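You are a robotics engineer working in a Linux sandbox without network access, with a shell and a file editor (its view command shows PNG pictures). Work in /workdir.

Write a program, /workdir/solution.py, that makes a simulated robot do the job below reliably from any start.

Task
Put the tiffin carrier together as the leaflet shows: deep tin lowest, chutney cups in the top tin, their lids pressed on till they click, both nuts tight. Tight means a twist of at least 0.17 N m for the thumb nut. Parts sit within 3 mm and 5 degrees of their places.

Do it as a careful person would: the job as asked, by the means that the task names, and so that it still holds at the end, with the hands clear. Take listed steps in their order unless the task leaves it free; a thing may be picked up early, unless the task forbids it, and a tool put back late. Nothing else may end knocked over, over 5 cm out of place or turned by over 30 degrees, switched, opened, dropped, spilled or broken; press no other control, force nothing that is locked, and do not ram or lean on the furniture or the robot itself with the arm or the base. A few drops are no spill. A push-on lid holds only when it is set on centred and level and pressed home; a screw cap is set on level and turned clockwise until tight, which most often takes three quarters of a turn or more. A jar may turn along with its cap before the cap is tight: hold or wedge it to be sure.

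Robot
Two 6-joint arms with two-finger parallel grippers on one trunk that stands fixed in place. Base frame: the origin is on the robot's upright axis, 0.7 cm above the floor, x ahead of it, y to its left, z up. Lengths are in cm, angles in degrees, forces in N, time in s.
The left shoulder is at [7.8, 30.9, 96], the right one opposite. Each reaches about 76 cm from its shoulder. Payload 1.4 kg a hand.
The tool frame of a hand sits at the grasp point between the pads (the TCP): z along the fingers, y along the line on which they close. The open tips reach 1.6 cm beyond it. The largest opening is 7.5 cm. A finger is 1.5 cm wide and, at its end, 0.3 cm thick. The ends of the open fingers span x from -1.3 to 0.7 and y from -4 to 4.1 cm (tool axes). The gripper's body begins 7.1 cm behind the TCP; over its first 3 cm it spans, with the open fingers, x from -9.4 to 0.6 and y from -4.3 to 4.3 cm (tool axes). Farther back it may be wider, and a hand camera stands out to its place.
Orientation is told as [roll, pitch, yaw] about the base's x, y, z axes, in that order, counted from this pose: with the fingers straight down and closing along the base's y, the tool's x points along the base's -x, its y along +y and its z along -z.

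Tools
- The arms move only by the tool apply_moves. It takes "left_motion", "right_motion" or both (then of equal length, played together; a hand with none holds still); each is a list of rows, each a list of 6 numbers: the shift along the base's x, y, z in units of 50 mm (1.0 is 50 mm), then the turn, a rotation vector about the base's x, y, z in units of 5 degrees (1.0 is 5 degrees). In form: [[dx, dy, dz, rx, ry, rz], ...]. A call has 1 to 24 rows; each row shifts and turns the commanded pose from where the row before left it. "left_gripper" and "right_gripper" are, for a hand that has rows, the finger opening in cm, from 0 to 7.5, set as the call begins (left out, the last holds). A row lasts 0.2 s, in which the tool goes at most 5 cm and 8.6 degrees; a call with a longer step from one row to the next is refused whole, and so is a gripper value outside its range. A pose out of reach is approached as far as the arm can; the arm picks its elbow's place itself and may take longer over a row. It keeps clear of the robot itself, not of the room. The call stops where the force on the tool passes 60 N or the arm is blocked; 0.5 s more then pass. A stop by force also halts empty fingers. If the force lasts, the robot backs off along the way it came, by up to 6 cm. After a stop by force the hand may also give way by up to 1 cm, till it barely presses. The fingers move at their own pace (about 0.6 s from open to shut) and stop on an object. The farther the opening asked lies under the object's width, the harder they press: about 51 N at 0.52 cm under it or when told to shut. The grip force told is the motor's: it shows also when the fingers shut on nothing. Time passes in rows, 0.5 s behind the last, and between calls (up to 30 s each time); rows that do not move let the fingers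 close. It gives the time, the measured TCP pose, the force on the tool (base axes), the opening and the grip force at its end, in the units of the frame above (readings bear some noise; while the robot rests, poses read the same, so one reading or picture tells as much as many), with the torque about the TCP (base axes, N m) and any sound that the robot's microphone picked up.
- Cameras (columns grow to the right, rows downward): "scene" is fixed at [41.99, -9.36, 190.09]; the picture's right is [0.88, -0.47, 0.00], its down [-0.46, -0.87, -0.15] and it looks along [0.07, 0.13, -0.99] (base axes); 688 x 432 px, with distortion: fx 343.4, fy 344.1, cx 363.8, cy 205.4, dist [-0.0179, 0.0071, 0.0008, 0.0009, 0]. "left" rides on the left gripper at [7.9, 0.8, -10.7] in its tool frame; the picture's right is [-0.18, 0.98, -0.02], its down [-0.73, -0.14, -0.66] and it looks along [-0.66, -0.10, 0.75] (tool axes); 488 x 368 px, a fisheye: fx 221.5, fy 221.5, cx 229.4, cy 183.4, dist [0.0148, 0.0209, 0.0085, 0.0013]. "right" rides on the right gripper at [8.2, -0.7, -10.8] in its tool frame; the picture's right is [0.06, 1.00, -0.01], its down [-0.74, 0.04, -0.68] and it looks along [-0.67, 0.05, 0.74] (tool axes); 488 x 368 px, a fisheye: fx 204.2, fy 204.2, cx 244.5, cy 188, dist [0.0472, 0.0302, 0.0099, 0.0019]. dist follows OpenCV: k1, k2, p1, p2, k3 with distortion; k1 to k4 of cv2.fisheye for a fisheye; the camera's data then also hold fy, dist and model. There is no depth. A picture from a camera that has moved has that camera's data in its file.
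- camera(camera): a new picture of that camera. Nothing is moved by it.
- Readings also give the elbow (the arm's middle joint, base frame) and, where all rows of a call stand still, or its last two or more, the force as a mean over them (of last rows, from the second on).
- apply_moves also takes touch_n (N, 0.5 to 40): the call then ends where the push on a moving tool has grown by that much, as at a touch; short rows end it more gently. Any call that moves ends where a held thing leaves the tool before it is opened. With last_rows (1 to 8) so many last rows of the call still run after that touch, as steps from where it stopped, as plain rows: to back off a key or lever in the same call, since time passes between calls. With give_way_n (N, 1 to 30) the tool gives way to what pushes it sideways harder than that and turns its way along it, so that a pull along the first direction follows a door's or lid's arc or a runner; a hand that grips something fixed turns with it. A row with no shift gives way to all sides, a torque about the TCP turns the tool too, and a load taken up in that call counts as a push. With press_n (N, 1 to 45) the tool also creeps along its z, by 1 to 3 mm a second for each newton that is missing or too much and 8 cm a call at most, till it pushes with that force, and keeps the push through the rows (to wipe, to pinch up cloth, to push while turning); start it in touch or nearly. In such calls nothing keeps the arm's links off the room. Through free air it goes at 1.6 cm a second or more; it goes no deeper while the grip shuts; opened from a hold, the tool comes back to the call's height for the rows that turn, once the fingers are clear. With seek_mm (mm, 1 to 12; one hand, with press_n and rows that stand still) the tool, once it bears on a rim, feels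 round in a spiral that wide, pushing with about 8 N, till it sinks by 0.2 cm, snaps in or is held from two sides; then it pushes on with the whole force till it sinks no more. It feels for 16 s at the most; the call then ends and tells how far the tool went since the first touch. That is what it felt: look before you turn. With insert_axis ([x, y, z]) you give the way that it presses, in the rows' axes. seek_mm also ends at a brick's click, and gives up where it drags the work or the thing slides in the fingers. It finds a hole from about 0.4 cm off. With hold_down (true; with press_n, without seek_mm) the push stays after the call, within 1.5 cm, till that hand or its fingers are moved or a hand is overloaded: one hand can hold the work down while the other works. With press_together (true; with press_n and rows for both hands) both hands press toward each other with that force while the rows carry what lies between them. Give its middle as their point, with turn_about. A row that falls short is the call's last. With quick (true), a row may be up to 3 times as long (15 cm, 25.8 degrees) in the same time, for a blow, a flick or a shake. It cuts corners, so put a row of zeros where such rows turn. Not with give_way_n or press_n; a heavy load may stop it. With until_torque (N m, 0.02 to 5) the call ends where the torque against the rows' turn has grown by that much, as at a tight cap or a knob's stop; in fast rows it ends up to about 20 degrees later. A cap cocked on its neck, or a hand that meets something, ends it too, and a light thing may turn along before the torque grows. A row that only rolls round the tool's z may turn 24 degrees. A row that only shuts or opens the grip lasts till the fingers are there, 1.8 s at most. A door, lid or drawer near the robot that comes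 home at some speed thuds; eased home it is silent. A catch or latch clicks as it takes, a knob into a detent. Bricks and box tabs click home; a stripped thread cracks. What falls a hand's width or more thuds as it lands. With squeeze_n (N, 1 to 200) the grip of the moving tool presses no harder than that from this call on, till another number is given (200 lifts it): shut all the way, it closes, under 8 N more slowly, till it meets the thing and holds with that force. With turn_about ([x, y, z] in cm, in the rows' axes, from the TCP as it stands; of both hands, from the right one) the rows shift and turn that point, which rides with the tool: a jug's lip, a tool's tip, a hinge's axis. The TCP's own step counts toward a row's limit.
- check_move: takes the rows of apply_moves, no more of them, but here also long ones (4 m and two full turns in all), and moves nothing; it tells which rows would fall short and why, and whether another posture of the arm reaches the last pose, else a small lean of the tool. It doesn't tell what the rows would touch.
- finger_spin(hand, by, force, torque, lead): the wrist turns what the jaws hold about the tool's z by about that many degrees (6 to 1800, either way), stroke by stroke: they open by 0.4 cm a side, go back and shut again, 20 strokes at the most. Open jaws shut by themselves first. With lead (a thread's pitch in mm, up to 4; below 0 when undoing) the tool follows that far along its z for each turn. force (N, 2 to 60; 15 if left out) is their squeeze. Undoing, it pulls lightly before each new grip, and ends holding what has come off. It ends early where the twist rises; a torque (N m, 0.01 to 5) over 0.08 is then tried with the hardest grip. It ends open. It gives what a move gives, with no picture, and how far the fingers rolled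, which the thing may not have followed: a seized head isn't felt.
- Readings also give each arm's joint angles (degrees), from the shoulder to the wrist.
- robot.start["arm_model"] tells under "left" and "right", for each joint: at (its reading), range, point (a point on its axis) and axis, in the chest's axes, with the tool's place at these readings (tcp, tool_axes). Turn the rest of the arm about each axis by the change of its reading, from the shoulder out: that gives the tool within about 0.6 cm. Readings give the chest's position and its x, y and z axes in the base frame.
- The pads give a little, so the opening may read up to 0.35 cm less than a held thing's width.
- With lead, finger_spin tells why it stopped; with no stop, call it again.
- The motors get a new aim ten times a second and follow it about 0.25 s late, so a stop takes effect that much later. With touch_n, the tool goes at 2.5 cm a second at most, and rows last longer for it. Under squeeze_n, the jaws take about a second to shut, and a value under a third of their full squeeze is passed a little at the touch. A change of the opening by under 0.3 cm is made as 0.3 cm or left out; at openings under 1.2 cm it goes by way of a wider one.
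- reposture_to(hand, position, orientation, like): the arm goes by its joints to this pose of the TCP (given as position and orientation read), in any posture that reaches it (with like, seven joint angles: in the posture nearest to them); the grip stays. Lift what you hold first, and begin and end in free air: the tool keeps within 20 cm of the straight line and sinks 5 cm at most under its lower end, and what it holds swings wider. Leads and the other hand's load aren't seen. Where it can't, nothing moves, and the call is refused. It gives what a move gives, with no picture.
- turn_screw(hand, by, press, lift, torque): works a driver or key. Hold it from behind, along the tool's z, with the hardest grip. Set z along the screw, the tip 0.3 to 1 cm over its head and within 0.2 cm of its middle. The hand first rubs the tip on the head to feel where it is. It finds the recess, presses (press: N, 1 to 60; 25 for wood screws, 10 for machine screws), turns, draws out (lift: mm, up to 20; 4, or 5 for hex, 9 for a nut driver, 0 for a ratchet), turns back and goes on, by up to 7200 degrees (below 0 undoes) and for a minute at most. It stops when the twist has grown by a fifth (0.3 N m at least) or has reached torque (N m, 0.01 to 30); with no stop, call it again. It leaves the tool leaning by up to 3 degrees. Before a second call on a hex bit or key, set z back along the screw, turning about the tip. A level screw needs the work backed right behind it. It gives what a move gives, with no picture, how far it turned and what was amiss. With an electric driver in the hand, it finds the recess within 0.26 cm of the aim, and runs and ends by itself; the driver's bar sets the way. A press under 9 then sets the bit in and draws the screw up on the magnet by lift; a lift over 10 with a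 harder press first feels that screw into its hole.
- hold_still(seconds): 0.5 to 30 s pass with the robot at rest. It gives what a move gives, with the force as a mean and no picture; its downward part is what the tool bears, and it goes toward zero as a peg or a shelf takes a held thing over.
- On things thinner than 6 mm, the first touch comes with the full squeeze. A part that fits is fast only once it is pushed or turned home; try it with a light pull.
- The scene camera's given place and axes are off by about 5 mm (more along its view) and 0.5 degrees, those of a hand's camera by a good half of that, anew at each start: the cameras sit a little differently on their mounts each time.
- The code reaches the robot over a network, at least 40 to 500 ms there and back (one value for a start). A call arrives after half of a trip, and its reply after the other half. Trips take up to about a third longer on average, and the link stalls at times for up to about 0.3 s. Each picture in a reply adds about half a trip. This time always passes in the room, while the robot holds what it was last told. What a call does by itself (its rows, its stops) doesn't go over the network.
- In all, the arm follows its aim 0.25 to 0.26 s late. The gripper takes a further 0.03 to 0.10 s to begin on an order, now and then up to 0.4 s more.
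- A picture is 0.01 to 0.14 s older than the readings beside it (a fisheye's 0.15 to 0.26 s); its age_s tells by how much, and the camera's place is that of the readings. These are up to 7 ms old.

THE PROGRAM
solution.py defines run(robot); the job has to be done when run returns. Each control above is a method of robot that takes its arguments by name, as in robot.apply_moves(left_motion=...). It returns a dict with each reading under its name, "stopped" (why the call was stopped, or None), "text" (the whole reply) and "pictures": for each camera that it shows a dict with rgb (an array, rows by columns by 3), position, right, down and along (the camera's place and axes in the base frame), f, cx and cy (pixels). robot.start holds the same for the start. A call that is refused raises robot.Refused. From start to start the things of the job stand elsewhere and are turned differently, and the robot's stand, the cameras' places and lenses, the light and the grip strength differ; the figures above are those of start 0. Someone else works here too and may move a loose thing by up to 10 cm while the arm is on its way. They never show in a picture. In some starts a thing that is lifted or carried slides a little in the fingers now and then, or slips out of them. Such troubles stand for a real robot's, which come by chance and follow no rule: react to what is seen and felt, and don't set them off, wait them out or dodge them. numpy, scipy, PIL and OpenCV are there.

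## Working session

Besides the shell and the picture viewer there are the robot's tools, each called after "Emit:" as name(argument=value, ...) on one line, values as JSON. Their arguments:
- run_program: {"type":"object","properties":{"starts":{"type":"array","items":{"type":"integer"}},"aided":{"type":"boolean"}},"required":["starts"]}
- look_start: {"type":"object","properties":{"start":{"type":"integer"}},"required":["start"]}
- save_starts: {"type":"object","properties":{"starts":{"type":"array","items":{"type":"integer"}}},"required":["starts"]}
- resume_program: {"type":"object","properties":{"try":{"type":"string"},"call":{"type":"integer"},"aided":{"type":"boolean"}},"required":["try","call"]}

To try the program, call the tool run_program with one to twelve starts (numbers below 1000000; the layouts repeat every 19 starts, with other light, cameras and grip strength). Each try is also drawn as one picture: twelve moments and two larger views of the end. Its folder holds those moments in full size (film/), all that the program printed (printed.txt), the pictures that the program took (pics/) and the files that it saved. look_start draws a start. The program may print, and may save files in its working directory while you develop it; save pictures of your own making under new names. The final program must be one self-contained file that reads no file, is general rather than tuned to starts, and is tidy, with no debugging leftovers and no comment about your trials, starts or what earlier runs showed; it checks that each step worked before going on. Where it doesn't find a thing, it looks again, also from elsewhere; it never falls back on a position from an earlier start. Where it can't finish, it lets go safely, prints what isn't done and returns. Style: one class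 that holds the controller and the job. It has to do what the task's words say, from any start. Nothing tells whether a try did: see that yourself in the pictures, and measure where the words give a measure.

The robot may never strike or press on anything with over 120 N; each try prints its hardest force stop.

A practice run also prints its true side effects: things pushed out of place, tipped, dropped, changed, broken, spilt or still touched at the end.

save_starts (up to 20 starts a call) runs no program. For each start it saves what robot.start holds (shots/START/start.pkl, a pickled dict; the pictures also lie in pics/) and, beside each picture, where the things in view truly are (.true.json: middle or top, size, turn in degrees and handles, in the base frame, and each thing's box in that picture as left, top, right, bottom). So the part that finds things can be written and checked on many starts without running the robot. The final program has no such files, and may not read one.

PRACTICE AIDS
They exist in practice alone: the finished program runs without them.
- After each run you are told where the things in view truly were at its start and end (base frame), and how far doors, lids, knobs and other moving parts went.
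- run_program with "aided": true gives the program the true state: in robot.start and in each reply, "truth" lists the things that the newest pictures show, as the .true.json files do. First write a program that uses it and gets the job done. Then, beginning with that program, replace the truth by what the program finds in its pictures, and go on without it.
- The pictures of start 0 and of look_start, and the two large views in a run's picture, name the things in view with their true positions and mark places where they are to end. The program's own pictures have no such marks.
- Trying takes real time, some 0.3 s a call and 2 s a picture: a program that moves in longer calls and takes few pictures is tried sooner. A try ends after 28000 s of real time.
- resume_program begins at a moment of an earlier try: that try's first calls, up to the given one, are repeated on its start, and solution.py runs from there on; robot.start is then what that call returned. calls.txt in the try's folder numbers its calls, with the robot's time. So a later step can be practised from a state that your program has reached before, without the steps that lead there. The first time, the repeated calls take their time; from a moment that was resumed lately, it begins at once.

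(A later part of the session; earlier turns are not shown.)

```bash
cd /workdir; cat src/c_vision.py src/f_grasp.py src/g_survey.py
```

```text
# ---------------------------------------------------------------- pictures

def open_view(picture):
    """A picture with its lens, and the maps that the outline fits work on."""
    rgb = np.asarray(picture['rgb'])
    view = Record(rgb=rgb, fisheye=picture.get('model') == 'fisheye', dist=picture['dist'],
                  focal=np.array([picture['f'], picture['fy']]), centre=np.array([picture['cx'], picture['cy']]),
                  smooth=cv2.GaussianBlur(rgb.astype(np.float32), (0, 0), 0.7))
    axes = np.array([picture['right'], picture['down'], picture['along']]).T
    view.given = pose(picture['position'], Rotation.from_matrix(axes).as_matrix())
    unlit = cv2.morphologyEx((rgb.max(2) < 6).astype(np.uint8), cv2.MORPH_OPEN, np.ones((5, 5)))
    glare = cv2.erode((rgb.min(2) > 240).astype(np.uint8), np.ones((7, 7)))
    view.lit = cv2.dilate(unlit, np.ones((7, 7))) + glare == 0
    view.lit[:3] = view.lit[-3:] = view.lit[:, :3] = view.lit[:, -3:] = False
    across, down = (cv2.Sobel(view.smooth, cv2.CV_32F, *order) / 8 for order in ((1, 0), (0, 1)))
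    slopes = np.stack([norm(across * math.cos(a) + down * math.sin(a)) for a in np.arange(8) * math.pi / 8])
    slopes = slopes / (slopes.max(0) + 6)
    view.slopes = np.stack([cv2.GaussianBlur(layer, (0, 0), 1.0) for layer in slopes ** 3 - np.mean(slopes ** 3, 0)])
    return view


def project(view, points):
    """Pixels of points given in the camera's axes."""
    k = view.dist
    if view.fisheye:
        radius = np.hypot(points[..., 0], points[..., 1]) + 1e-9
        angle = np.arctan2(radius, points[..., 2]).clip(0, 1.6)
        square = angle ** 2
        scale = angle * (1 + square * (k[0] + square * (k[1] + square * (k[2] + square * k[3])))) / radius
        return points[..., :2] * scale[..., None] * view.focal + view.centre
    x, y = (np.clip(points[..., axis] / np.maximum(points[..., 2], 1e-3), -3, 3) for axis in (0, 1))
    square = x * x + y * y
    scale = 1 + square * (k[0] + square * (k[1] + square * k[4]))
    return np.stack([x * scale + 2 * k[2] * x * y + k[3] * (square + 2 * x * x),
                     y * scale + 2 * k[3] * x * y + k[2] * (square + 2 * y * y)], -1) * view.focal + view.centre


def lookup(layer, pixels):
    index = np.rint(pixels).astype(int)
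    return layer[index[..., 1].clip(0, layer.shape[0] - 1), index[..., 0].clip(0, layer.shape[1] - 1)]


def sample(image, pixels):
    pixels = pixels.astype(np.float32)
    return cv2.remap(image, pixels[..., 0], pixels[..., 1], cv2.INTER_LINEAR, borderMode=cv2.BORDER_REPLICATE)


def cover(view, mask, points):
    """Marks the hull of these points, given in the camera's axes."""
    points = points[points[:, 2] > -0.1 * norm(points)]
    if len(points) > 2:
        cv2.fillConvexPoly(mask, cv2.convexHull(np.rint(project(view, points)).astype(np.int32)), 1)


def bundle(edges):
    """Edges as arrays over all their points. The ends are the points out at the rods, which tell a part's yaw."""
    points, tangents, signs, trust = zip(*edges)
    curves = np.repeat(np.arange(len(edges)), [len(curve) for curve in points])
    points = np.vstack(points)
    return Record(points=points, tangents=np.vstack(tangents), curves=curves, signs=np.array(signs)[curves],
                  trust=np.array(trust)[curves], ends=norm(points[:, :2]) > 6.05)


def subset(edges, keep):
    return Record(**{name: values[keep] for name, values in vars(edges).items()})


def trace(view, frame, scale, edges):
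    """Pixels and normals of an outline, and how the pixels move with the part's twist and size."""
    points = carry(frame, scale * edges.points)
    pixels = project(view, points)
    by_shift = np.stack([project(view, points + 0.01 * axis) - pixels for axis in frame[:3, :3].T], -1) / 0.01
    lever = edges.points[:, None]
    motion = np.concatenate([by_shift, np.cross(scale * lever, by_shift), np.sum(by_shift * lever, -1)[..., None]], -1)
    return pixels, unit(np.einsum('nij,nj->ni', by_shift, edges.tangents))[:, ::-1] * [1, -1], motion


def nearest_edges(view, pixels, normals, signs, reach):
    """For each outline point, how far along its normal the picture has an edge, and how clear that is."""
    steps = np.arange(-reach - 1, reach + 1.01, 0.5)
    across = pixels[:, None] + steps[:, None] * normals[:, None]
    along = normals[:, None, ::-1] * [1, -1]
    before, middle, after = (sample(view.smooth, across + side * along) for side in (-1, 0, 1))
    profile = (before + middle + after) / 3
    rise = (profile[:, 3:-1] - profile[:, 1:-3]) / 1.7
    slope = norm(rise) * np.where(rise.sum(-1) * signs[:, None] >= 0, 1, 0.35)
    peaks = np.zeros_like(slope)
    peaks[:, 1:-1] = slope[:, 1:-1] * (slope[:, 1:-1] >= slope[:, :-2]) * (slope[:, 1:-1] > slope[:, 2:])
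    peaks *= peaks > 0.55 * norm(after - before)[:, 2:-2]
    steps = steps[2:-2]
    best = np.argmax(np.sqrt(peaks) * np.exp(-(steps / reach) ** 2), 1).clip(1, len(steps) - 2)
    rows = np.arange(len(best))
    left, top, right = (slope[rows, best + side] for side in (-1, 0, 1))
    offset = steps[best] + 0.5 * np.clip(0.5 * (left - right) / np.minimum(left - 2 * top + right, -1e-6), -1, 1)
    return offset, np.clip((peaks[rows, best] - 3) / 9, 0, 1) * lookup(view.clear, pixels)


def probes(view, pixels, normals, motion, edges, count):
    """Some points of a traced outline, chosen by how far its edges are trusted, with the map to look them up in."""
    weights = np.cumsum(edges.trust * (1 + 2 * edges.ends))
    some = np.searchsorted(weights, np.linspace(0.004, 0.996, min(len(pixels), count)) * weights[-1])
    layers = np.rint(np.arctan2(normals[some, 1], normals[some, 0]) / (math.pi / 8)).astype(int) % 8
    return Record(slopes=view.slopes, clear=view.clear, pixels=pixels[some], motion=motion[some], layers=layers)


def edge_hits(probed, changes):
    """For each change of pose and size, how well an outline's probes lie on edges."""
    moved = probed.pixels + (changes @ probed.motion.reshape(-1, 7).T[:changes.shape[1]]).reshape(len(changes), -1, 2)
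    x, y = (np.rint(moved[..., axis]).astype(int).clip(0, probed.clear.shape[1 - axis] - 1) for axis in (0, 1))
    return np.sum(probed.slopes[probed.layers, y, x] * probed.clear[y, x], 1)


def search(outlines, prior):
    """The change of pose and size, among those the prior allows, that puts the outlines' probes on the most edges."""
    def score(changes):
        return sum(edge_hits(each, changes) for each in outlines) / len(motion)

    values, vectors = np.linalg.eigh(prior)
    root = vectors * np.sqrt(values.clip(0))
    motion = np.vstack([each.motion for each in outlines]) @ root
    sizes, axes = np.linalg.eigh(np.einsum('nij,nik->jk', motion, motion) / len(motion))
    sizes = np.sqrt(sizes.clip(1e-9))
    if sizes.max() < 1.2:
        return np.zeros(len(prior))
    random, guesses = np.random.default_rng(0), np.zeros((1, len(prior)))
    spread = 1.3 * (sizes > 0.5)
    for count, width in ((int(np.clip(40 * sizes[-1] * sizes[-2], 1000, 8000)), 2.0), (2000, 1.0), (1000, 0.5), (500, 0)):
        guesses = np.resize(guesses, (count, len(prior))) + spread * random.normal(size=(count, len(prior))) @ axes.T
        guesses = guesses[np.argsort(0.002 * np.sum(guesses ** 2, 1) - score(guesses @ root.T))[:count // 100]]
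        spread = np.minimum(0.5, width / sizes) * (sizes > 0.5)
    return root @ guesses[0]


def fit(view, frame, scale, visible, prior):
    """Fits an outline to the picture. `visible` gives the edges to be seen after a change; `prior` is the
    covariance of the part's twist against the camera and of its size. Returns the change found, the
    picture's information on it, and the share of the outline that the picture bears out."""
    change, moved = np.zeros(7), math.inf
    for searches in range(3):
        edges = visible(change)
        if len(edges.points) < 12:
            return None
        if moved > 6 and searches < 2:
            pixels, normals, motion = trace(view, frame @ nudge(change), scale + change[6], edges)
            better = search([probes(view, pixels - motion @ change, normals, motion, edges, 120)], prior)
            change, moved = better, norm(motion @ (better - change)).mean()
        else:
            break
    member = np.eye(edges.curves.max() + 1)[edges.curves]
    # A whole edge may seem displaced by glare or by an error of the model.
    slack = 0.3 ** 2 + (0.025 * view.focal[0] / norm(frame[:3, 3])) ** 2
    used = np.ones(len(member))
    for reach in (3.5, 2.5, 2.0, 2.0):
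        pixels, normals, motion = trace(view, frame @ nudge(change), scale + change[6], edges)
        offset, clarity = nearest_edges(view, pixels, normals, edges.signs, reach)
        slope = np.einsum('ni,nij->nj', normals, motion)
        target, miss = offset + slope @ change, offset
        for width in np.linspace(reach, reach / 3, 4):
            weight = used * clarity / (1 + (miss / width) ** 2) ** 2 / 0.6 ** 2
            weighted = slope.T * weight
            shared, total = weighted @ member, weight @ member + 1 / slack
            information = weighted @ slope - shared / total @ shared.T
            evidence = weighted @ target - shared / total @ (weight * target @ member)
            change = prior @ np.linalg.solve(np.eye(7) + information @ prior, evidence)
            miss = target - slope @ change
            miss -= 0.5 * member @ (weight * miss @ member / total)
        agreement = clarity * np.exp(-0.5 * (miss / 0.8) ** 2)
        if reach == 2.0:
            used = (agreement @ member / (member.sum(0) + 1) > 0.22)[edges.curves]
            used &= ~edges.ends | (agreement @ edges.ends > 0.35 * edges.ends.sum())
    weights = edges.trust * (1 + edges.ends)
    return Record(change=change, information=information, evidence=evidence, weight=weights.sum(),
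                  share=agreement @ weights / weights.sum(), pixels=pixels, agreement=agreement, edges=edges,
                  surprise=change @ np.linalg.solve(np.eye(7) + information @ prior, evidence))


    # ------------------------------------------------------------ grasping

    def grasps(self, kind):
        """The ways to hold a part: the tool's pose in the part's axes, and the opening to come with."""
        scale, top = self.scale, self.scale * HEIGHT[kind]

        def grasp(tip, azimuth, tilt, opening, lean=0.0):
            return Record(tool=tip_pose(tip, azimuth, tilt, lean), opening=opening, cost=(tilt / 40) ** 2 + (lean / 30) ** 2)

        if kind in TINS:
            return [grasp(5.72 * scale * heading(around) + (top - 1.9) * UP + (tilt / 36 - 0.7) * heading(around + side),
                          around + side, tilt, 2.0)
                    for around in range(0, 360, 10) if abs(wrapped(around, 180)) > 25
                    for side in (90, -90) for tilt in TILTS]
        if kind == 'frame':
            return [grasp(SPAN * scale * heading(around) + (top - 3.2) * UP + 0.3 * heading(around + side), around + side, tilt, 2.5)
                    for around in (0, 180) for side in (60, 75, 90, 105, 120, -60, -75, -90, -105, -120) for tilt in TILTS[3:7]]
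        if kind == 'handle':
            # The bar is square: it is held by two faces or by two edges, and turns in the fingers otherwise.
            return [grasp((HANDLE.bar_level * scale - math.cos(lean * DEG)) * UP + math.sin(lean * DEG) * heading(azimuth + 90),
                          azimuth, tilt, 4.0, lean)
                    for azimuth in (0, 180) for tilt in (-15,) + TILTS[:-1] for lean in (-41, 0, 41)]
        depth, opening = {'tiffin lid': (1.3, 4.0), 'cup': (0.8, 5.4), 'cup lid': (0.58, 5.4), 'nut': (0.9, 4.0)}[kind]
        return [grasp((top - depth) * UP, azimuth, tilt, opening) for azimuth in range(0, 360, 15) for tilt in TILTS]

    def ease(self, arm, tool, opening, obstacles, rise, caution=1.0):
        """What it costs to bring the hand to a pose from `rise` above it; infinite if it cannot be done."""
        spare = min(self.spare(arm, tool), self.spare(arm, shifted(tool, rise * UP)))
        if spare < 4 * caution:
            return math.inf
        points = carry(tool, self.surface(arm, opening))
        room = self.clearance(points, obstacles, 1.5)
        low = points[points[:, 2] < self.table + BOARD]
        scrape = np.max(self.ground(low) - low[:, 2], initial=0)
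        return math.inf if room < 0.25 * caution else 4 / spare + 0.8 / room + 5 * max(0.0, scrape - 0.2)

    def choose_grasp(self, part, place, goals, rise):
        """The best arm, grasp and goal to take a part from a place straight to one of the goals, or None."""
        obstacles, best = self.obstacles([part]), None
        for arm in self.arms:
            known = {}

            def ease(tool, opening, rise):
                key = (rise, *np.round(tool[:3].ravel(), 2))
                if key not in known:
                    known[key] = self.ease(arm, tool, opening, obstacles, rise)
                return known[key]

            for grasp in sorted(self.grasps(part.kind), key=lambda grasp: grasp.cost):
                if best and grasp.cost + 1.1 > best.cost:
                    break
                cost = grasp.cost + ease(place @ grasp.tool, grasp.opening, 5)
                for goal in goals if cost < math.inf else ():
                    total = cost + ease(goal @ grasp.tool, self.scale * GRIPS[part.kind][0] + RELEASE, rise)
                    if total < (best.cost if best else math.inf):
                        best = Record(part=part, arm=arm, grasp=grasp, goal=goal, cost=total)
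        return best


    # ------------------------------------------------------------ finding the parts

    def mask_parts(self, view):
        """Marks where a picture shows neither the robot nor a part that is known."""
        to_camera, covered = inverse(self.locate_camera(view)[0]), np.zeros(view.lit.shape, np.uint8)
        for part in self.parts:
            frame = to_camera @ self.where(part)
            for piece in SKINS[part.kind]:
                cover(view, covered, carry(frame, self.scale * piece))
        view.bare = view.lit & np.isinf(view.depth) & (cv2.dilate(covered, np.ones((5, 5))) == 0)

    def lay_flat(self, view, z):
        """A picture laid onto a level plane, and for each cell how sharply and surely it shows there."""
        camera, slope = self.locate_camera(view)
        points = carry(inverse(camera), GRID + z * UP).astype(np.float32)
        pixels = project(view, points)
        sure = view.arm is None
        if view.arm and self.parts:
            frame, frame_slope = self.locate(self.parts[0])
            slope = adjoint(inverse(frame))[:2] @ (slope - frame_slope)
            sure = 1 / (1 + np.trace(slope @ self.covariance @ slope.T) / 0.6 ** 2) ** 2
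        seen = lookup(view.bare, pixels) & (points[..., 2] > 0)
        return sample(view.smooth, pixels), sure * seen * (view.focal[0] / norm(points)) ** 2

    def map_ground(self, views):
        """Tells the boards from the bare table by their redder colour, and finds the table's front edge."""
        offsets = (GRID - self.where(self.frame)[:3, 3]) * [1, 1, 0]
        middle, sums = norm((offsets - [4, 0, 0]) * [2, 1, 0]) < 38, 0
        for view in views:
            self.mask_parts(view)
            flat, weight = self.lay_flat(view, self.table + BOARD / 2)
            red = (flat[..., 0] - flat[..., 1]) / (flat[..., 0] + flat[..., 1] + 20)
            if np.count_nonzero(weight[middle]) > 0.3 * middle.sum():
                low, high = np.percentile(red[middle & (weight > 0)], [20, 93])
                sums = sums + np.dstack([weight * np.clip(4 * (red - low) / (high - low + 0.01) - 2, -1, 1), weight])
        sums = sums + 0.02 * cv2.GaussianBlur(sums, (0, 0), 10)
        self.wood = sums[..., 0] / (sums[..., 1] + 1e-4)
        bare = (cv2.dilate(self.wood, np.ones((3, 3))) < -0.5) & (norm(offsets) < 45)
        patches = cv2.connectedComponents(bare.astype(np.uint8))[1]
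        ways = heading(np.arange(-30, 30, 0.5))
        edges = np.percentile(offsets[patches == np.bincount(patches[bare]).argmax()][::5] @ ways.T, 0.3, axis=0)
        self.inland = offsets @ ways[edges.argmax()] - edges.max()

    def hints(self, part, views, count=8):
        """Places where the pictures hint at a part, the likeliest first."""
        shown = max((each for each in self.family(part) if each is part or each.kind in TINS + ('tiffin lid',)),
                    key=lambda each: self.where(each)[2, 3])
        edges, votes, weights, places = bundle(hallmark(shown.kind)), 0, 5, []
        edges.points *= self.scale
        height = edges.points[0, 2] + (shown is not part) * shown.local[2, 3]
        for view in views:
            self.mask_parts(view)
            flat, weight = self.lay_flat(view, self.table + BOARD / 2 + height)
            score = likeness(flat, edges, range(0, 180, 12) if part.kind == 'handle' else [0])
            if part.kind == 'handle':  # its bar is dark
                light = flat.sum(-1) + 1
                score = score * (1.1 - cv2.GaussianBlur(light, (0, 0), 1.5) / cv2.blur(light, (25, 25)))
            votes, weights = votes + weight * cv2.dilate(score, np.ones((3, 3))), weights + weight
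        score = cv2.GaussianBlur(votes / weights, (0, 0), 1) * (self.inland > -1)
        score *= np.min([norm((GRID - arm.foot)[..., :2]) for arm in self.arms], 0) < REACH
        for _ in range(count):
            place = GRID[np.unravel_index(score.argmax(), score.shape)]
            places.append(place + (self.table + BOARD / 2) * UP)
            score[norm(GRID - place) < 2 + RADIUS[part.kind] / 2] = 0
        return places

    def by_sharpness(self, views, place):
        """The pictures that show a place most sharply, and the other ones."""
        def sharpness(view):
            points = carry(inverse(self.locate_camera(view)[0]), place + 3 * heading(np.arange(0, 360, 45)))
            return np.mean(lookup(view.bare, project(view, points)) * view.focal[0] / norm(points))

        views = sorted(views, key=sharpness, reverse=True)
        count = 2 + sum(sharpness(view) > 0.6 * sharpness(views[0]) for view in views[2:4])
        return views[:count], views[count:]

    def colour(self, part, points, views):
        """The shares of red, green and blue at these points of a part."""
        colours = [np.ones(3)]
        for view in views:
            frame = inverse(self.locate_camera(view)[0]) @ self.where(part)
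            pixels = project(view, carry(frame, self.scale * points))
            seen = lookup(view.bare, pixels) & ~hidden(points, inverse(frame)[:3, 3] / self.scale, SOLIDS[part.kind])
            colours += list(lookup(view.smooth, pixels[seen]) + 8)
        return np.mean(colours / np.sum(colours, 1)[:, None], 0)

    def seats_greenness(self, tin, views):
        """How much greener a tin is where the rings for the cups should be than right across from there."""
        rings = np.vstack([arc(seat + SEAT.top * UP, (SEAT.inner + SEAT.outer) / 2, 0.3)[0] for seat in seat_places()])
        return (self.colour(tin, rings, views) - self.colour(tin, rings * [-1, -1, 1], views))[1]

    def oddness(self, part, views):
        """How much a part's place and colour speak against it: lids are orange, cups steel and nuts brass."""
        lowest = carry(self.where(part), self.scale * np.vstack(SKINS[part.kind]))[:, 2].min()
        leeway = 0.7 if self.frame in self.parts and part is not self.frame else 2.5
        red, green, blue = self.colour(part, arc(HEIGHT[part.kind] * UP, 0.6 * RADIUS[part.kind], 0.3)[0], views)
        tint = {'cup lid': red - green - 0.07, 'cup': green - red + 0.07, 'nut': 2 * green - blue - red - 0.05}.get(part.kind, 0)
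        if part.kind == 'top tin':
            tint = 12 * (self.seats_greenness(part, views) - 0.008)
        taken = any(norm(gap(self.where(part), self.where(other))[:3]) < 1.5
                    for other in self.parts if other.parent is None and other is not part)
        afloat, toppled = abs(lowest - self.table - BOARD / 2) - leeway, slant(self.where(part)) - 53
        return taken + 2 * max(0, -tint) + 0.4 * max(0, afloat) + 0.02 * max(0, toppled)

    def try_at(self, part, place, views):
        """Fits a part at a place, however it is turned or leans there, and rates the fit."""
        family, (sharp, blurred) = self.family(part), self.by_sharpness(views, place)
        if RADIUS[part.kind] > 5:
            guesses = [(level(place, yaw), spreads(1.0, 0.8, 0.15 if part is self.frame else 2, 9), 1)
                       for yaw in range(0, 360 if len(family) > 3 else 180, 20)]
        else:
            guesses = [(level(place), spreads(0.5, 0.5, lean, 0), 1 - lean / 250) for lean in (2, 12)]
            if part.kind == 'nut':
                guesses += [(pose(place + UP, turn(40 * DEG * heading(side))) @ pose(-UP), spreads(0.5, 0.5, 12, 0), 0.9)
                            for side in range(0, 360, 45)]
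        before, fits = self.snapshot(), []
        for frame, deviations, favour in guesses:
            self.put(part, None, frame, deviations)
            fits.append((favour * self.study(sharp, family, ROUGH)[0], part.local, deviations))
            self.restore(before)
        self.put(part, None, *max(fits, key=lambda each: each[0])[1:])
        if part.kind == 'top tin' and self.seats_greenness(part, sharp) < 0:
            part.local = part.local @ level([0, 0, 0], 180)
        share = self.study(sharp, family, ROUGH)[0]
        self.study(blurred, family, ROUGH)
        return share - self.oddness(part, sharp)

    def discover(self, part, views):
        """Looks in the pictures for a part whose place is not known."""
        places = self.hints(part, views)
        self.parts += self.family(part)
        before, best, best_rating = self.snapshot(), None, 0.4
        for place in places:
            self.restore(before)
            rating = self.try_at(part, place, views)
            if rating > best_rating:
                best, best_rating = self.snapshot(), rating
            if rating > 0.62:
                break
        self.restore(best or before)
        if best is None:
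            self.forget(part)
        else:
            self.table = self.where(self.frame)[2, 3] if self.frame in self.parts else self.where(part)[2, 3] - BOARD

    def discover_all(self, views):
        """Finds the frame, with the help of other large parts if need be, and then the rest."""
        for part in 2 * self.kit[:3]:
            if self.frame not in self.parts and part not in self.parts and part.parent is None:
                self.discover(part, views)
        if self.frame in self.parts:
            if not self.wood.any():
                self.map_ground(views)
            for part in self.kit:
                if part not in self.parts:
                    self.discover(part, views)
            self.study(views, self.parts)

    def overlook(self, arm, x, y, azimuth, tilt, height=24):
        tools = [self.within_reach(arm, hand_pose([x, y, self.table + height + rise], azimuth, tilt)) for rise in (0, 2, 4, 6)]
        obstacles = self.obstacles()
        self.travel(arm, max(tools, key=lambda tool: -1 if tool is None else self.clearance(carry(tool, self.body(arm)), obstacles)))
        return self.take_picture(arm)

    def survey(self):
        """Looks over the whole table, from above and from several places of each hand, until every part is found."""
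        before, known = self.snapshot(), self.parts
        for aside, height in ((0, 24), (5, 22), (-5, 22)):
            self.clear_hands()
            views = [self.take_picture()]
            for arm in self.arms:
                side = -arm.mirror
                views += [self.overlook(arm, x + aside, side * (y + aside), side * azimuth, tilt, height)
                          for x, y, azimuth, tilt in OUTLOOKS]
                self.park(arm)
            self.restore(before)
            self.parts = list(known)
            for view in views[1:]:
                self.fit_fingers(view)
            for part in known:
                if part.parent is None and not self.follow(part, views, SLID if part is self.frame else STIRRED[:2]):
                    self.forget(part)
            self.discover_all(views)
            for part in self.kit:
                if part not in self.parts and part.seat is not None and self.frame in self.parts:
                    self.put(part, self.frame, part.seat, STIRRED[1])  # it is not on the table, so look on the carrier
                    self.parts.append(part)
            if len(self.parts) == len(self.kit):
                self.map_ground(views)
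                return
        raise Trouble('not found: ' + ', '.join(part.kind for part in self.kit if part not in self.parts))

    def find_again(self, part, arm):
        """Looks for a part around the place where it was, and then everywhere."""
        place = self.where(part)[:3, 3]
        radial = bearing(place - arm.foot)
        self.set_fingers(arm, 7.5)
        views = [self.overlook(arm, *(place - 7 * heading(radial + 3 * aside))[:2], radial + aside, 20) for aside in (-20, 20)]
        self.park(arm)
        views.append(self.take_picture())
        self.forget(part)
        self.study(views, self.parts)
        self.discover_all(views)
        if part not in self.parts:
            self.survey()
        part.dim |= norm(self.where(part)[:3, 3] - place) < 0.8  # it has not moved, so it must show poorly
```

```bash
cd /workdir; cat src/h_handle.py src/k_job.py
```

```text
    # ------------------------------------------------------------ picking up and putting down

    def rest_level(self, part):
        """Takes a part on even ground to be level if it seems nearly so; one at a board's edge may lean."""
        place = self.where(part)
        even = np.ptp(self.ground(arc(place[:3, 3], RADIUS[part.kind] + 0.4, 0.5)[0])) == 0
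        if slant(place) < (2.5 if RADIUS[part.kind] > 5 else 16 * even):
            self.loosen(part, spreads(0, 0, slant(place), 0))
            self.assume(part, None, level(place[:3, 3], bearing(place[:3, 0])), spreads(9, 9, 0.3, 90))

    def sight(self, part, arm):
        """Tells whether a part is under the hand, and finds its pose there."""
        return self.follow(part, self.look([arm], but=part), STIRRED if RADIUS[part.kind] > 5 else TUMBLED)

    def approach(self, part, plan):
        """Brings a hand over a part. Tells whether the plan still holds for what it sees there."""
        place = self.where(part)
        self.park(self.other(plan.arm))
        self.set_fingers(plan.arm, plan.grasp.opening)
        self.travel(plan.arm, shifted(place @ plan.grasp.tool, 6 * way_out(place @ plan.grasp.tool)))
        if not self.sight(part, plan.arm):
            self.find_again(part, plan.arm)
            return False
        return norm(gap(place, self.where(part)) * [1, 1, 1, 8, 8, 8]) < 1.2

    def pick(self, part, plan):
        """Takes up the part under the hand, and finds how it sits in the fingers. Tells whether it was still there."""
        arm = plan.arm

        def sink(height, within):
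            tool = self.where(part) @ plan.grasp.tool
            arm.way_back = 4 * way_out(tool)
            return self.lower(arm, shifted(tool, height * way_out(tool)), 0, [FINGERTIP], within, way=way_out(tool))

        sink(3, 0.5)
        if self.sight(part, arm) is False:
            self.draw_back(arm)
            self.find_again(part, arm)
            return False
        self.rest_level(part)
        if sink(1.2, 0.25) < -0.45 or sink(0, 0.15) < -0.45:
            raise Trouble(f'the fingers do not get down around the {part.kind}')
        self.set_fingers(arm, 0, squeeze_n=GRIPS[part.kind][1])
        if not self.grips(arm, part):
            raise Trouble(f'the fingers missed the {part.kind}')
        self.attach(part, arm)
        arm.load, arm.way_back, part.seat, part.askew = part, 4 * UP, None, False
        self.draw_back(arm)
        self.loosen(part, spreads(0.07, 0.07, 2, 3) * [1, 3, 1, 1, 1, 1], inverse(part.local) @ pose(UP))
        self.follow(part, self.look([arm]), TUMBLED)
        return True

    def grips(self, arm, part):
        width = GRIPS[part.kind][0]
        return abs(arm.width - width * self.scale) < min(0.75 * width, 0.25 + 0.1 * width)

    def check_load(self, arm, views):
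        if not self.grips(arm, arm.load) or self.follow(arm.load, views, TUMBLED) is False:
            raise Trouble(f'the {arm.load.kind} has slipped in the {arm.name} hand')

    def holding_pose(self, arm, place, above=0.0):
        """The tool's pose that puts the load at or above a place."""
        return shifted(place @ inverse(arm.load.local), above * UP)

    def choose_goal(self, arm, goals, rise, caution=0.1):
        """The goal that suits the load best as it now sits in the fingers."""
        obstacles = self.obstacles([arm.load])
        costs = [self.ease(arm, self.holding_pose(arm, goal), arm.width + RELEASE, obstacles, rise, caution) for goal in goals]
        return goals[np.argmin(costs)] if min(costs) < math.inf else None

    def release(self, arm, parent):
        """Lets go of the load where it rests, and draws the fingers up from it."""
        part = arm.load
        self.relax(arm)
        self.attach(part, parent)
        arm.load, arm.way_back = None, 3.5 * way_out(self.where(arm))
        self.loosen(part, spreads(0.12, 0.25, 1.5, 1))
        self.set_fingers(arm, max(1.3, arm.width + RELEASE))
        self.draw_back(arm)

    def evenness(self):
        """How far each cell is from a board's edge."""
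        flat = (np.abs(self.wood) > 0.4) & (cv2.morphologyEx(np.sign(self.wood), cv2.MORPH_GRADIENT, np.ones((3, 3))) == 0)
        return CELL * cv2.distanceTransform(flat.astype(np.uint8), cv2.DIST_L2, 5)

    def free_places(self, part, wanted, shun=()):
        """Even spots with room for a part, those closest to all the wanted points first."""
        radius, carrier = RADIUS[part.kind], self.where(self.frame)[:3, 3]
        free = (self.evenness() > min(5.0, radius + 0.7)) & (self.inland > radius + 2) & (self.inland < 38 - radius)
        free &= norm((GRID - carrier)[..., :2]) < 48
        for other in self.parts:
            if other.parent is None and other is not part:
                free &= norm((GRID - self.where(other)[:3, 3])[..., :2]) > min(6.5, radius) + RADIUS[other.kind] + 1.5
        for centre in shun:
            free &= norm((GRID - centre)[..., :2]) > radius + 13
        cost, places = np.max([norm((GRID - point)[..., :2]) for point in wanted], 0), []
        while free.any() and len(places) < 40:
            spot = GRID[free][cost[free].argmin()]
            places.append(spot + self.ground(spot) * UP)
            free &= norm(GRID - spot) > 3
        return places

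    def put_aside(self, arm, wanted, shun=()):
        """Puts the load down on a free spot."""
        for place in self.free_places(arm.load, wanted, shun):
            goal = self.choose_goal(arm, all_round(place), 4, 1.0)
            if goal is not None:
                return self.set_down(arm, goal)
        raise Trouble(f'there is no room to put the {arm.load.kind} down')

    def set_down(self, arm, place):
        """Puts the load on the table or on a board."""
        part = arm.load
        self.travel(arm, self.holding_pose(arm, place, 4))
        self.check_load(arm, self.look([arm]))
        self.lower(arm, self.holding_pose(arm, place), 1.5, [part.local[:3, 3]], 0.3)
        self.release(arm, None)
        self.sight(part, arm)

    def plan_stopover(self, part, goals, rise):
        """A plan that takes a part to a spot from which some hand can take it to one of the goals."""
        plans = []
        for place in self.free_places(part, [arm.foot for arm in self.arms]):
            onward = RADIUS[part.kind] > 5 or self.choose_grasp(part, level(place), goals, rise)
            plan = onward and self.choose_grasp(part, self.where(part), all_round(place), 4)
            onward = plan and self.choose_grasp(part, plan.goal, goals, rise)
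            if onward:
                plan.cost += onward.cost
                plans.append(plan)
            if len(plans) == 3:
                break
        return min(plans, key=lambda plan: plan.cost, default=None)

    def fetch(self, parts, seats, rise):
        """Gets one of the parts into a hand that can take it to one of the seats, by way of the table
        if no single grasp will do. Returns that arm and that seat."""
        for _ in range(8):
            goals = [self.where(self.frame) @ seat for seat in seats]
            for part in parts:
                self.rest_level(part)
            plans = [self.choose_grasp(part, self.where(part), goals, rise) for part in parts]
            direct = any(plans)
            if not direct:
                plans = [self.plan_stopover(part, goals, rise) for part in parts]
            if not any(plans):
                raise Trouble(f'no hand can take the {parts[0].kind} to its place')
            plan = min(filter(None, plans), key=lambda plan: plan.cost)
            if self.approach(plan.part, plan) and self.pick(plan.part, plan):
                goal = self.choose_goal(plan.arm, goals if direct else all_round(plan.goal[:3, 3]), rise if direct else 4)
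                if goal is None:
                    self.put_aside(plan.arm, [self.where(plan.part)[:3, 3]])
                elif direct:
                    return plan.arm, seats[[each is goal for each in goals].index(True)]
                else:
                    self.set_down(plan.arm, plan.goal if RADIUS[plan.part.kind] > 5 else goal)
        raise Trouble(f'the {parts[0].kind} cannot be got hold of')

    def relocate(self, part, choices):
        """Moves a part to the first of the choices that a hand can take it to. Each is a list of poses.
        Tells whether there was one."""
        for _ in range(4):
            self.rest_level(part)
            plan = next(filter(None, (self.choose_grasp(part, self.where(part), goals, 4) for goals in choices)), None)
            if plan and self.approach(part, plan) and self.pick(part, plan):
                self.set_down(plan.arm, plan.goal)
                return True
        return False

    # ------------------------------------------------------------ fitting parts on

    def check_carrier(self, views):
        for part in self.family(self.frame)[1:]:
            self.loosen(part, np.sqrt(np.maximum(0, PLAY ** 2 - self.covariance[part.ids, part.ids])))
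        if not self.follow(self.frame, views, SLID):
            raise Trouble('the carrier is not where it was')

    def check_both(self, arm):
        """Looks at the load and at the carrier with both hands' cameras."""
        views = self.look([arm, self.other(arm)])
        self.check_load(arm, views)
        self.check_carrier(views)

    def nearest(self, kind, place):
        """The part of this kind on the carrier that is closest to a place in the frame's axes."""
        return min((part for part in self.family(self.frame) if part.kind == kind),
                   key=lambda part: norm(part.local[:3, 3] - place))

    def seat_of(self, part):
        """Where a part belongs on the carrier. A cup's lid goes wherever its cup stands."""
        seat = part.seat
        if part.kind == 'cup lid':
            seat = pose(carry(self.nearest('cup', seat[:3, 3]).local, self.scale * CAP.rest * UP), seat[:3, :3])
        return self.where(self.frame) @ seat

    def seat_error(self, part):
        """How far the part's worst point is from its seat: sideways and upward."""
        marks = self.scale * MARKS[part.kind]
        errors = carry(inverse(self.seat_of(part)) @ self.where(part), marks) - marks
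        return norm(errors[:, :2]).max(), errors[:, 2].max()

    def feel_rod(self, arm, start, spots, side):
        """Taps a rod's tip with the held nut, just beside its hole. Tells how much higher that is than it seems."""
        self.lower(arm, start @ pose([0, side * (NUT.hole + NUT.boss) / 2, 0]), 1.5, spots, 0.1, guided=-9)
        self.relax(arm)
        across, up = self.seat_error(arm.load)
        self.glide(arm, shifted(self.where(arm), 1.9 * UP), 0.5)
        return max(-0.1, up - NUT.drop) if 0.3 < across < 0.72 else 0.0

    def insert(self, arm, entry, hover):
        """Lowers the load to its seat on the carrier, through the opening that it meets `entry` above the seat.
        Wherever it stays caught on the way it is lifted, looked at again and tried anew."""
        part, watcher = arm.load, self.other(arm)
        threaded = RADIUS[part.kind] > 5
        # Far down on the rods, a tin finds the rest of its way by itself.
        most_across, most_up = ENTERED.get(part.kind, (0.8, np.clip(entry - 1.6, 0.35, 1.2)))

        def above(height, offset=np.eye(4)):
            return self.holding_pose(arm, self.seat_of(part) @ offset, height)

        def spots():
            return carry(part.local, self.scale * MARKS[part.kind])

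        self.travel(arm, above(hover))
        catch = entry
        for attempt in range(8):
            if attempt % 3 == 0:
                spot = min(carry(above(entry), spots()), key=lambda spot: norm(spot - watcher.foot))
                self.watch(watcher, spot + (0 if threaded else HEIGHT[part.kind] + 0.7) * UP,
                           [above(hover), above(entry), above(0)], (0, 45, -45)[attempt // 3])
                self.check_both(arm)
            if catch == entry:
                self.aim_anew(arm)
                self.lower(arm, above(entry + 1.1), 0, spots(), 0.2)
                self.check_both(arm)
            # A nut drops onto its rod by less than the pictures can tell, so that is felt.
            bias = self.feel_rod(arm, above(0.9), spots(), (-1) ** attempt) if part.kind == 'nut' else 0
            offset = level(0.09 * math.sqrt(max(0, attempt - 1)) * heading(137.5 * attempt), (0, 0, 2, -2)[attempt % 4])
            if self.lower(arm, above(catch + bias, offset), min(2.4, catch + 0.15), spots(), 0.07, shakes=SHAKES) > 2.3:
                self.lower(arm, above(0), 0.15, spots(), 0.3, guided=entry, shakes=SHAKES[1:2])
            self.relax(arm)
            perched = part.kind == 'nut' and self.seat_error(part)[1] - bias > NUT.drop - 0.08
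            views = self.look(self.arms)
            self.check_carrier(views)
            if part.kind != 'cup':  # deep in the tin, it hardly shows
                self.follow(part, views, STIRRED if threaded else STIRRED[:2])
            across, up = self.seat_error(part)
            if part.fast or across < most_across and up < most_up and not perched:
                return
            catch = up if across < 0.4 and up < entry - 0.9 else entry
            lift = 1.0 if catch < entry else 2.8 if part.kind == 'cup' else 1.7
            self.glide(arm, shifted(self.where(arm), (catch + bias + lift - up) * UP), 0.5)
            if part.kind == 'nut' and across < most_across and self.seat_error(part)[1] - bias < 0.75:
                return  # its thread holds it
        raise Trouble(f'the {part.kind} does not go into its place')

    def seated(self, part, views):
        """Tells whether the pictures show a part in its seat on the carrier."""
        most_across, least_up, most_up, most_lean = SEATED.get(part.kind, (0.4, -0.8, 0.35, 8))
        if self.follow(part, views, TUMBLED) is False or self.seat_error(part)[1] < least_up:
            self.forget(part)
            raise Trouble(f'the {part.kind} is not to be seen on the carrier')
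        across, up = self.seat_error(part)
        return across < most_across and up < most_up and slant(part.local) < most_lean

    def mount(self, kind, seats, entry, hover):
        """Sets a part of this kind into one of the seats, which differ only in their yaw. Returns that part."""
        parts = [part for part in self.kit if part.kind == kind]
        there = [part for part in parts if part.parent is self.frame and norm(part.seat[:3, 3] - seats[0][:3, 3]) < 1.5]
        if there and (there[0].fast or self.seated(there[0], self.look_at(there[0])) and not there[0].askew):
            return there[0]
        arm, seat = self.fetch(there or [part for part in parts if part.parent is None], seats, max(3, hover - 0.7))
        part = arm.load
        part.seat, part.fast, self.closing = seat, False, part if kind == 'cup lid' else None
        try:
            self.insert(arm, entry, hover)
        except Trouble:
            # A part that has gone in is let go there, since pulling it out might upset the carrier.
            across, up = self.seat_error(part)
            if across > 0.8 or up > entry - 0.3:
                raise
        self.release(arm, self.frame)
        self.glide(arm, self.within_reach(arm, shifted(self.where(arm), 3 * UP), 0.5), 1.5)
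        views = self.look(self.arms)
        self.check_carrier(views)
        if not self.seated(part, views):
            raise Trouble(f'the {kind} does not sit right')
        return part

    def look_at(self, part):
        """A close picture of a part on the carrier."""
        top = carry(self.where(part), HEIGHT[part.kind] * UP)
        arm = min(self.arms, key=lambda arm: norm(top - arm.foot))
        self.clear_hands()
        self.watch(arm, top)
        views = self.look([arm])
        self.check_carrier(views)
        return views

    # ------------------------------------------------------------ the job

    def place_frame(self):
        """Stands the frame near the robot and square to it, where the arms press hardest and have most room to turn."""
        even = self.evenness() * (self.wood < 0)
        free = (even > 6.8) & (self.inland > 9.5) & (self.inland < 30)
        for side in (SPAN, -SPAN):
            free &= on_grid(even, GRID + [0, side, 0]) > 2.2
        for part in self.kit[1:]:
            if RADIUS[part.kind] > 5:
                free &= norm((GRID - self.where(part)[:3, 3])[..., :2]) > 17
        here = self.where(self.frame)[:3, 3] * [1, 1, 0]
        spot = min([here, *GRID[free]], key=lambda spot: norm((spot - HANDY) * [1, 0.4, 0]))
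        if norm(spot - here) < 3:
            return
        for part in self.kit[1:]:
            if RADIUS[part.kind] < 5 and norm((self.where(part)[:3, 3] - spot)[:2]) < 13.5:
                places = self.free_places(part, [spot + [4, -14, 0]], [spot, here])
                if not self.relocate(part, [all_round(place) for place in places]):
                    return
        self.relocate(self.frame, [[level(spot + self.table * UP, bearing(spot) + side) for side in (90, -90)]])
        place = self.where(self.frame)
        self.assume(self.frame, None, level([*place[:2, 3], self.table], bearing(place[:3, 0])), spreads(9, 0.15, 0.15, 90))

    def thread(self, kind):
        """Lowers a tin, the tiffin's lid or the handle over the rods."""
        seats = all_round(self.scale * STACK[kind] * UP, 180)
        if kind == 'top tin':  # one ring for a cup goes toward the robot
            seats = [min(seats, key=lambda seat: carry(self.where(self.frame) @ seat, seat_places()[2])[0])]
        free = HEIGHT['frame'] - STACK[kind]
        self.mount(kind, seats, self.scale * (free - MARKS[kind][0, 2] + 0.2), self.scale * free + 2.2)

    def cup_place(self, index):
        tin = self.kit[KIT.index('top tin')]
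        return carry(tin.local, self.scale * (seat_places()[index] + TIN.floor * UP))

    def put_cup(self, index):
        self.mount('cup', all_round(self.cup_place(index)), 0.55, 6.3)

    def close_cup(self, index):
        place = self.nearest('cup', self.cup_place(index)).local[:3, 3] + self.scale * CAP.rest * UP
        lid = self.mount('cup lid', all_round(place, 7.5), 0.62, 3.9)
        if not lid.fast:
            self.press(lid)
        if not lid.fast:
            lid.askew = True
            raise Trouble('a cup lid does not click')

    def start_nut(self, arm, turns):
        self.screw(arm, self.mount('nut', all_round(self.rod(arm, NUT.rest)), 0.6, 2.5), turns)

    def tighten_nut(self, arm):
        nut = self.nearest('nut', self.rod(arm, 0))
        nut.fast = False
        self.screw(arm, nut, math.inf)

    def inspect(self):
        """Makes sure that the handle lies over both rods, under both nuts."""
        for nut in self.kit[-2:]:
            views = self.look_at(nut)
            for part in (self.kit[KIT.index('handle')], nut):
                if not self.seated(part, views):
                    raise Trouble(f'the {part.kind} does not sit right')

    def empty_hands(self):
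        """Gets both hands free, and puts down what they hold."""
        for arm in self.arms:
            if arm.load and not self.grips(arm, arm.load):
                self.forget(arm.load)
                arm.load = None
            if arm.way_back is not None and not arm.load:
                self.let_go(arm)
        for arm in self.arms:
            if arm.load:
                self.draw_back(arm)
                self.park(self.other(arm))
                self.put_aside(arm, [self.where(arm.load)[:3, 3], arm.foot + [30, 0, 0]])
        self.clear_hands()

    def attempt(self, step):
        """Does a step, and after a mishap sorts things out and tries again. Tells whether it got done."""
        for count in range(6):
            try:
                if count:
                    self.empty_hands()
                    self.survey()
                step()
                return True
            except (Trouble, self.robot.Refused) as trouble:
                print(f'Setback: {trouble}')
        return False

    def assemble(self):
        steps = [('finding the parts', self.survey), ('placing the frame', self.place_frame)]
        steps += [(kind, partial(self.thread, kind)) for kind in TINS]
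        steps += [(f'cup {3 - index}', partial(self.put_cup, index)) for index in (2, 1, 0)]
        steps += [(f'lid of cup {3 - index}', partial(self.close_cup, index)) for index in (2, 1, 0)]
        steps += [(kind, partial(self.thread, kind)) for kind in ('tiffin lid', 'handle')]
        # A nut that is driven home alone levers the handle up, so the first one is only run down.
        steps += [('left nut', partial(self.start_nut, self.left, FREE_TURNS)),
                  ('right nut', partial(self.start_nut, self.right, math.inf))]
        steps += [(f'tightening the {arm.name} nut', partial(self.tighten_nut, arm)) for arm in self.arms]
        steps += [('the last check', self.inspect)]
        while steps and self.attempt(steps[0][1]):
            steps.pop(0)
        self.attempt(self.empty_hands)
        print('Not done: ' + ', '.join(name for name, _ in steps) if steps else 'The tiffin carrier is put together.')
```

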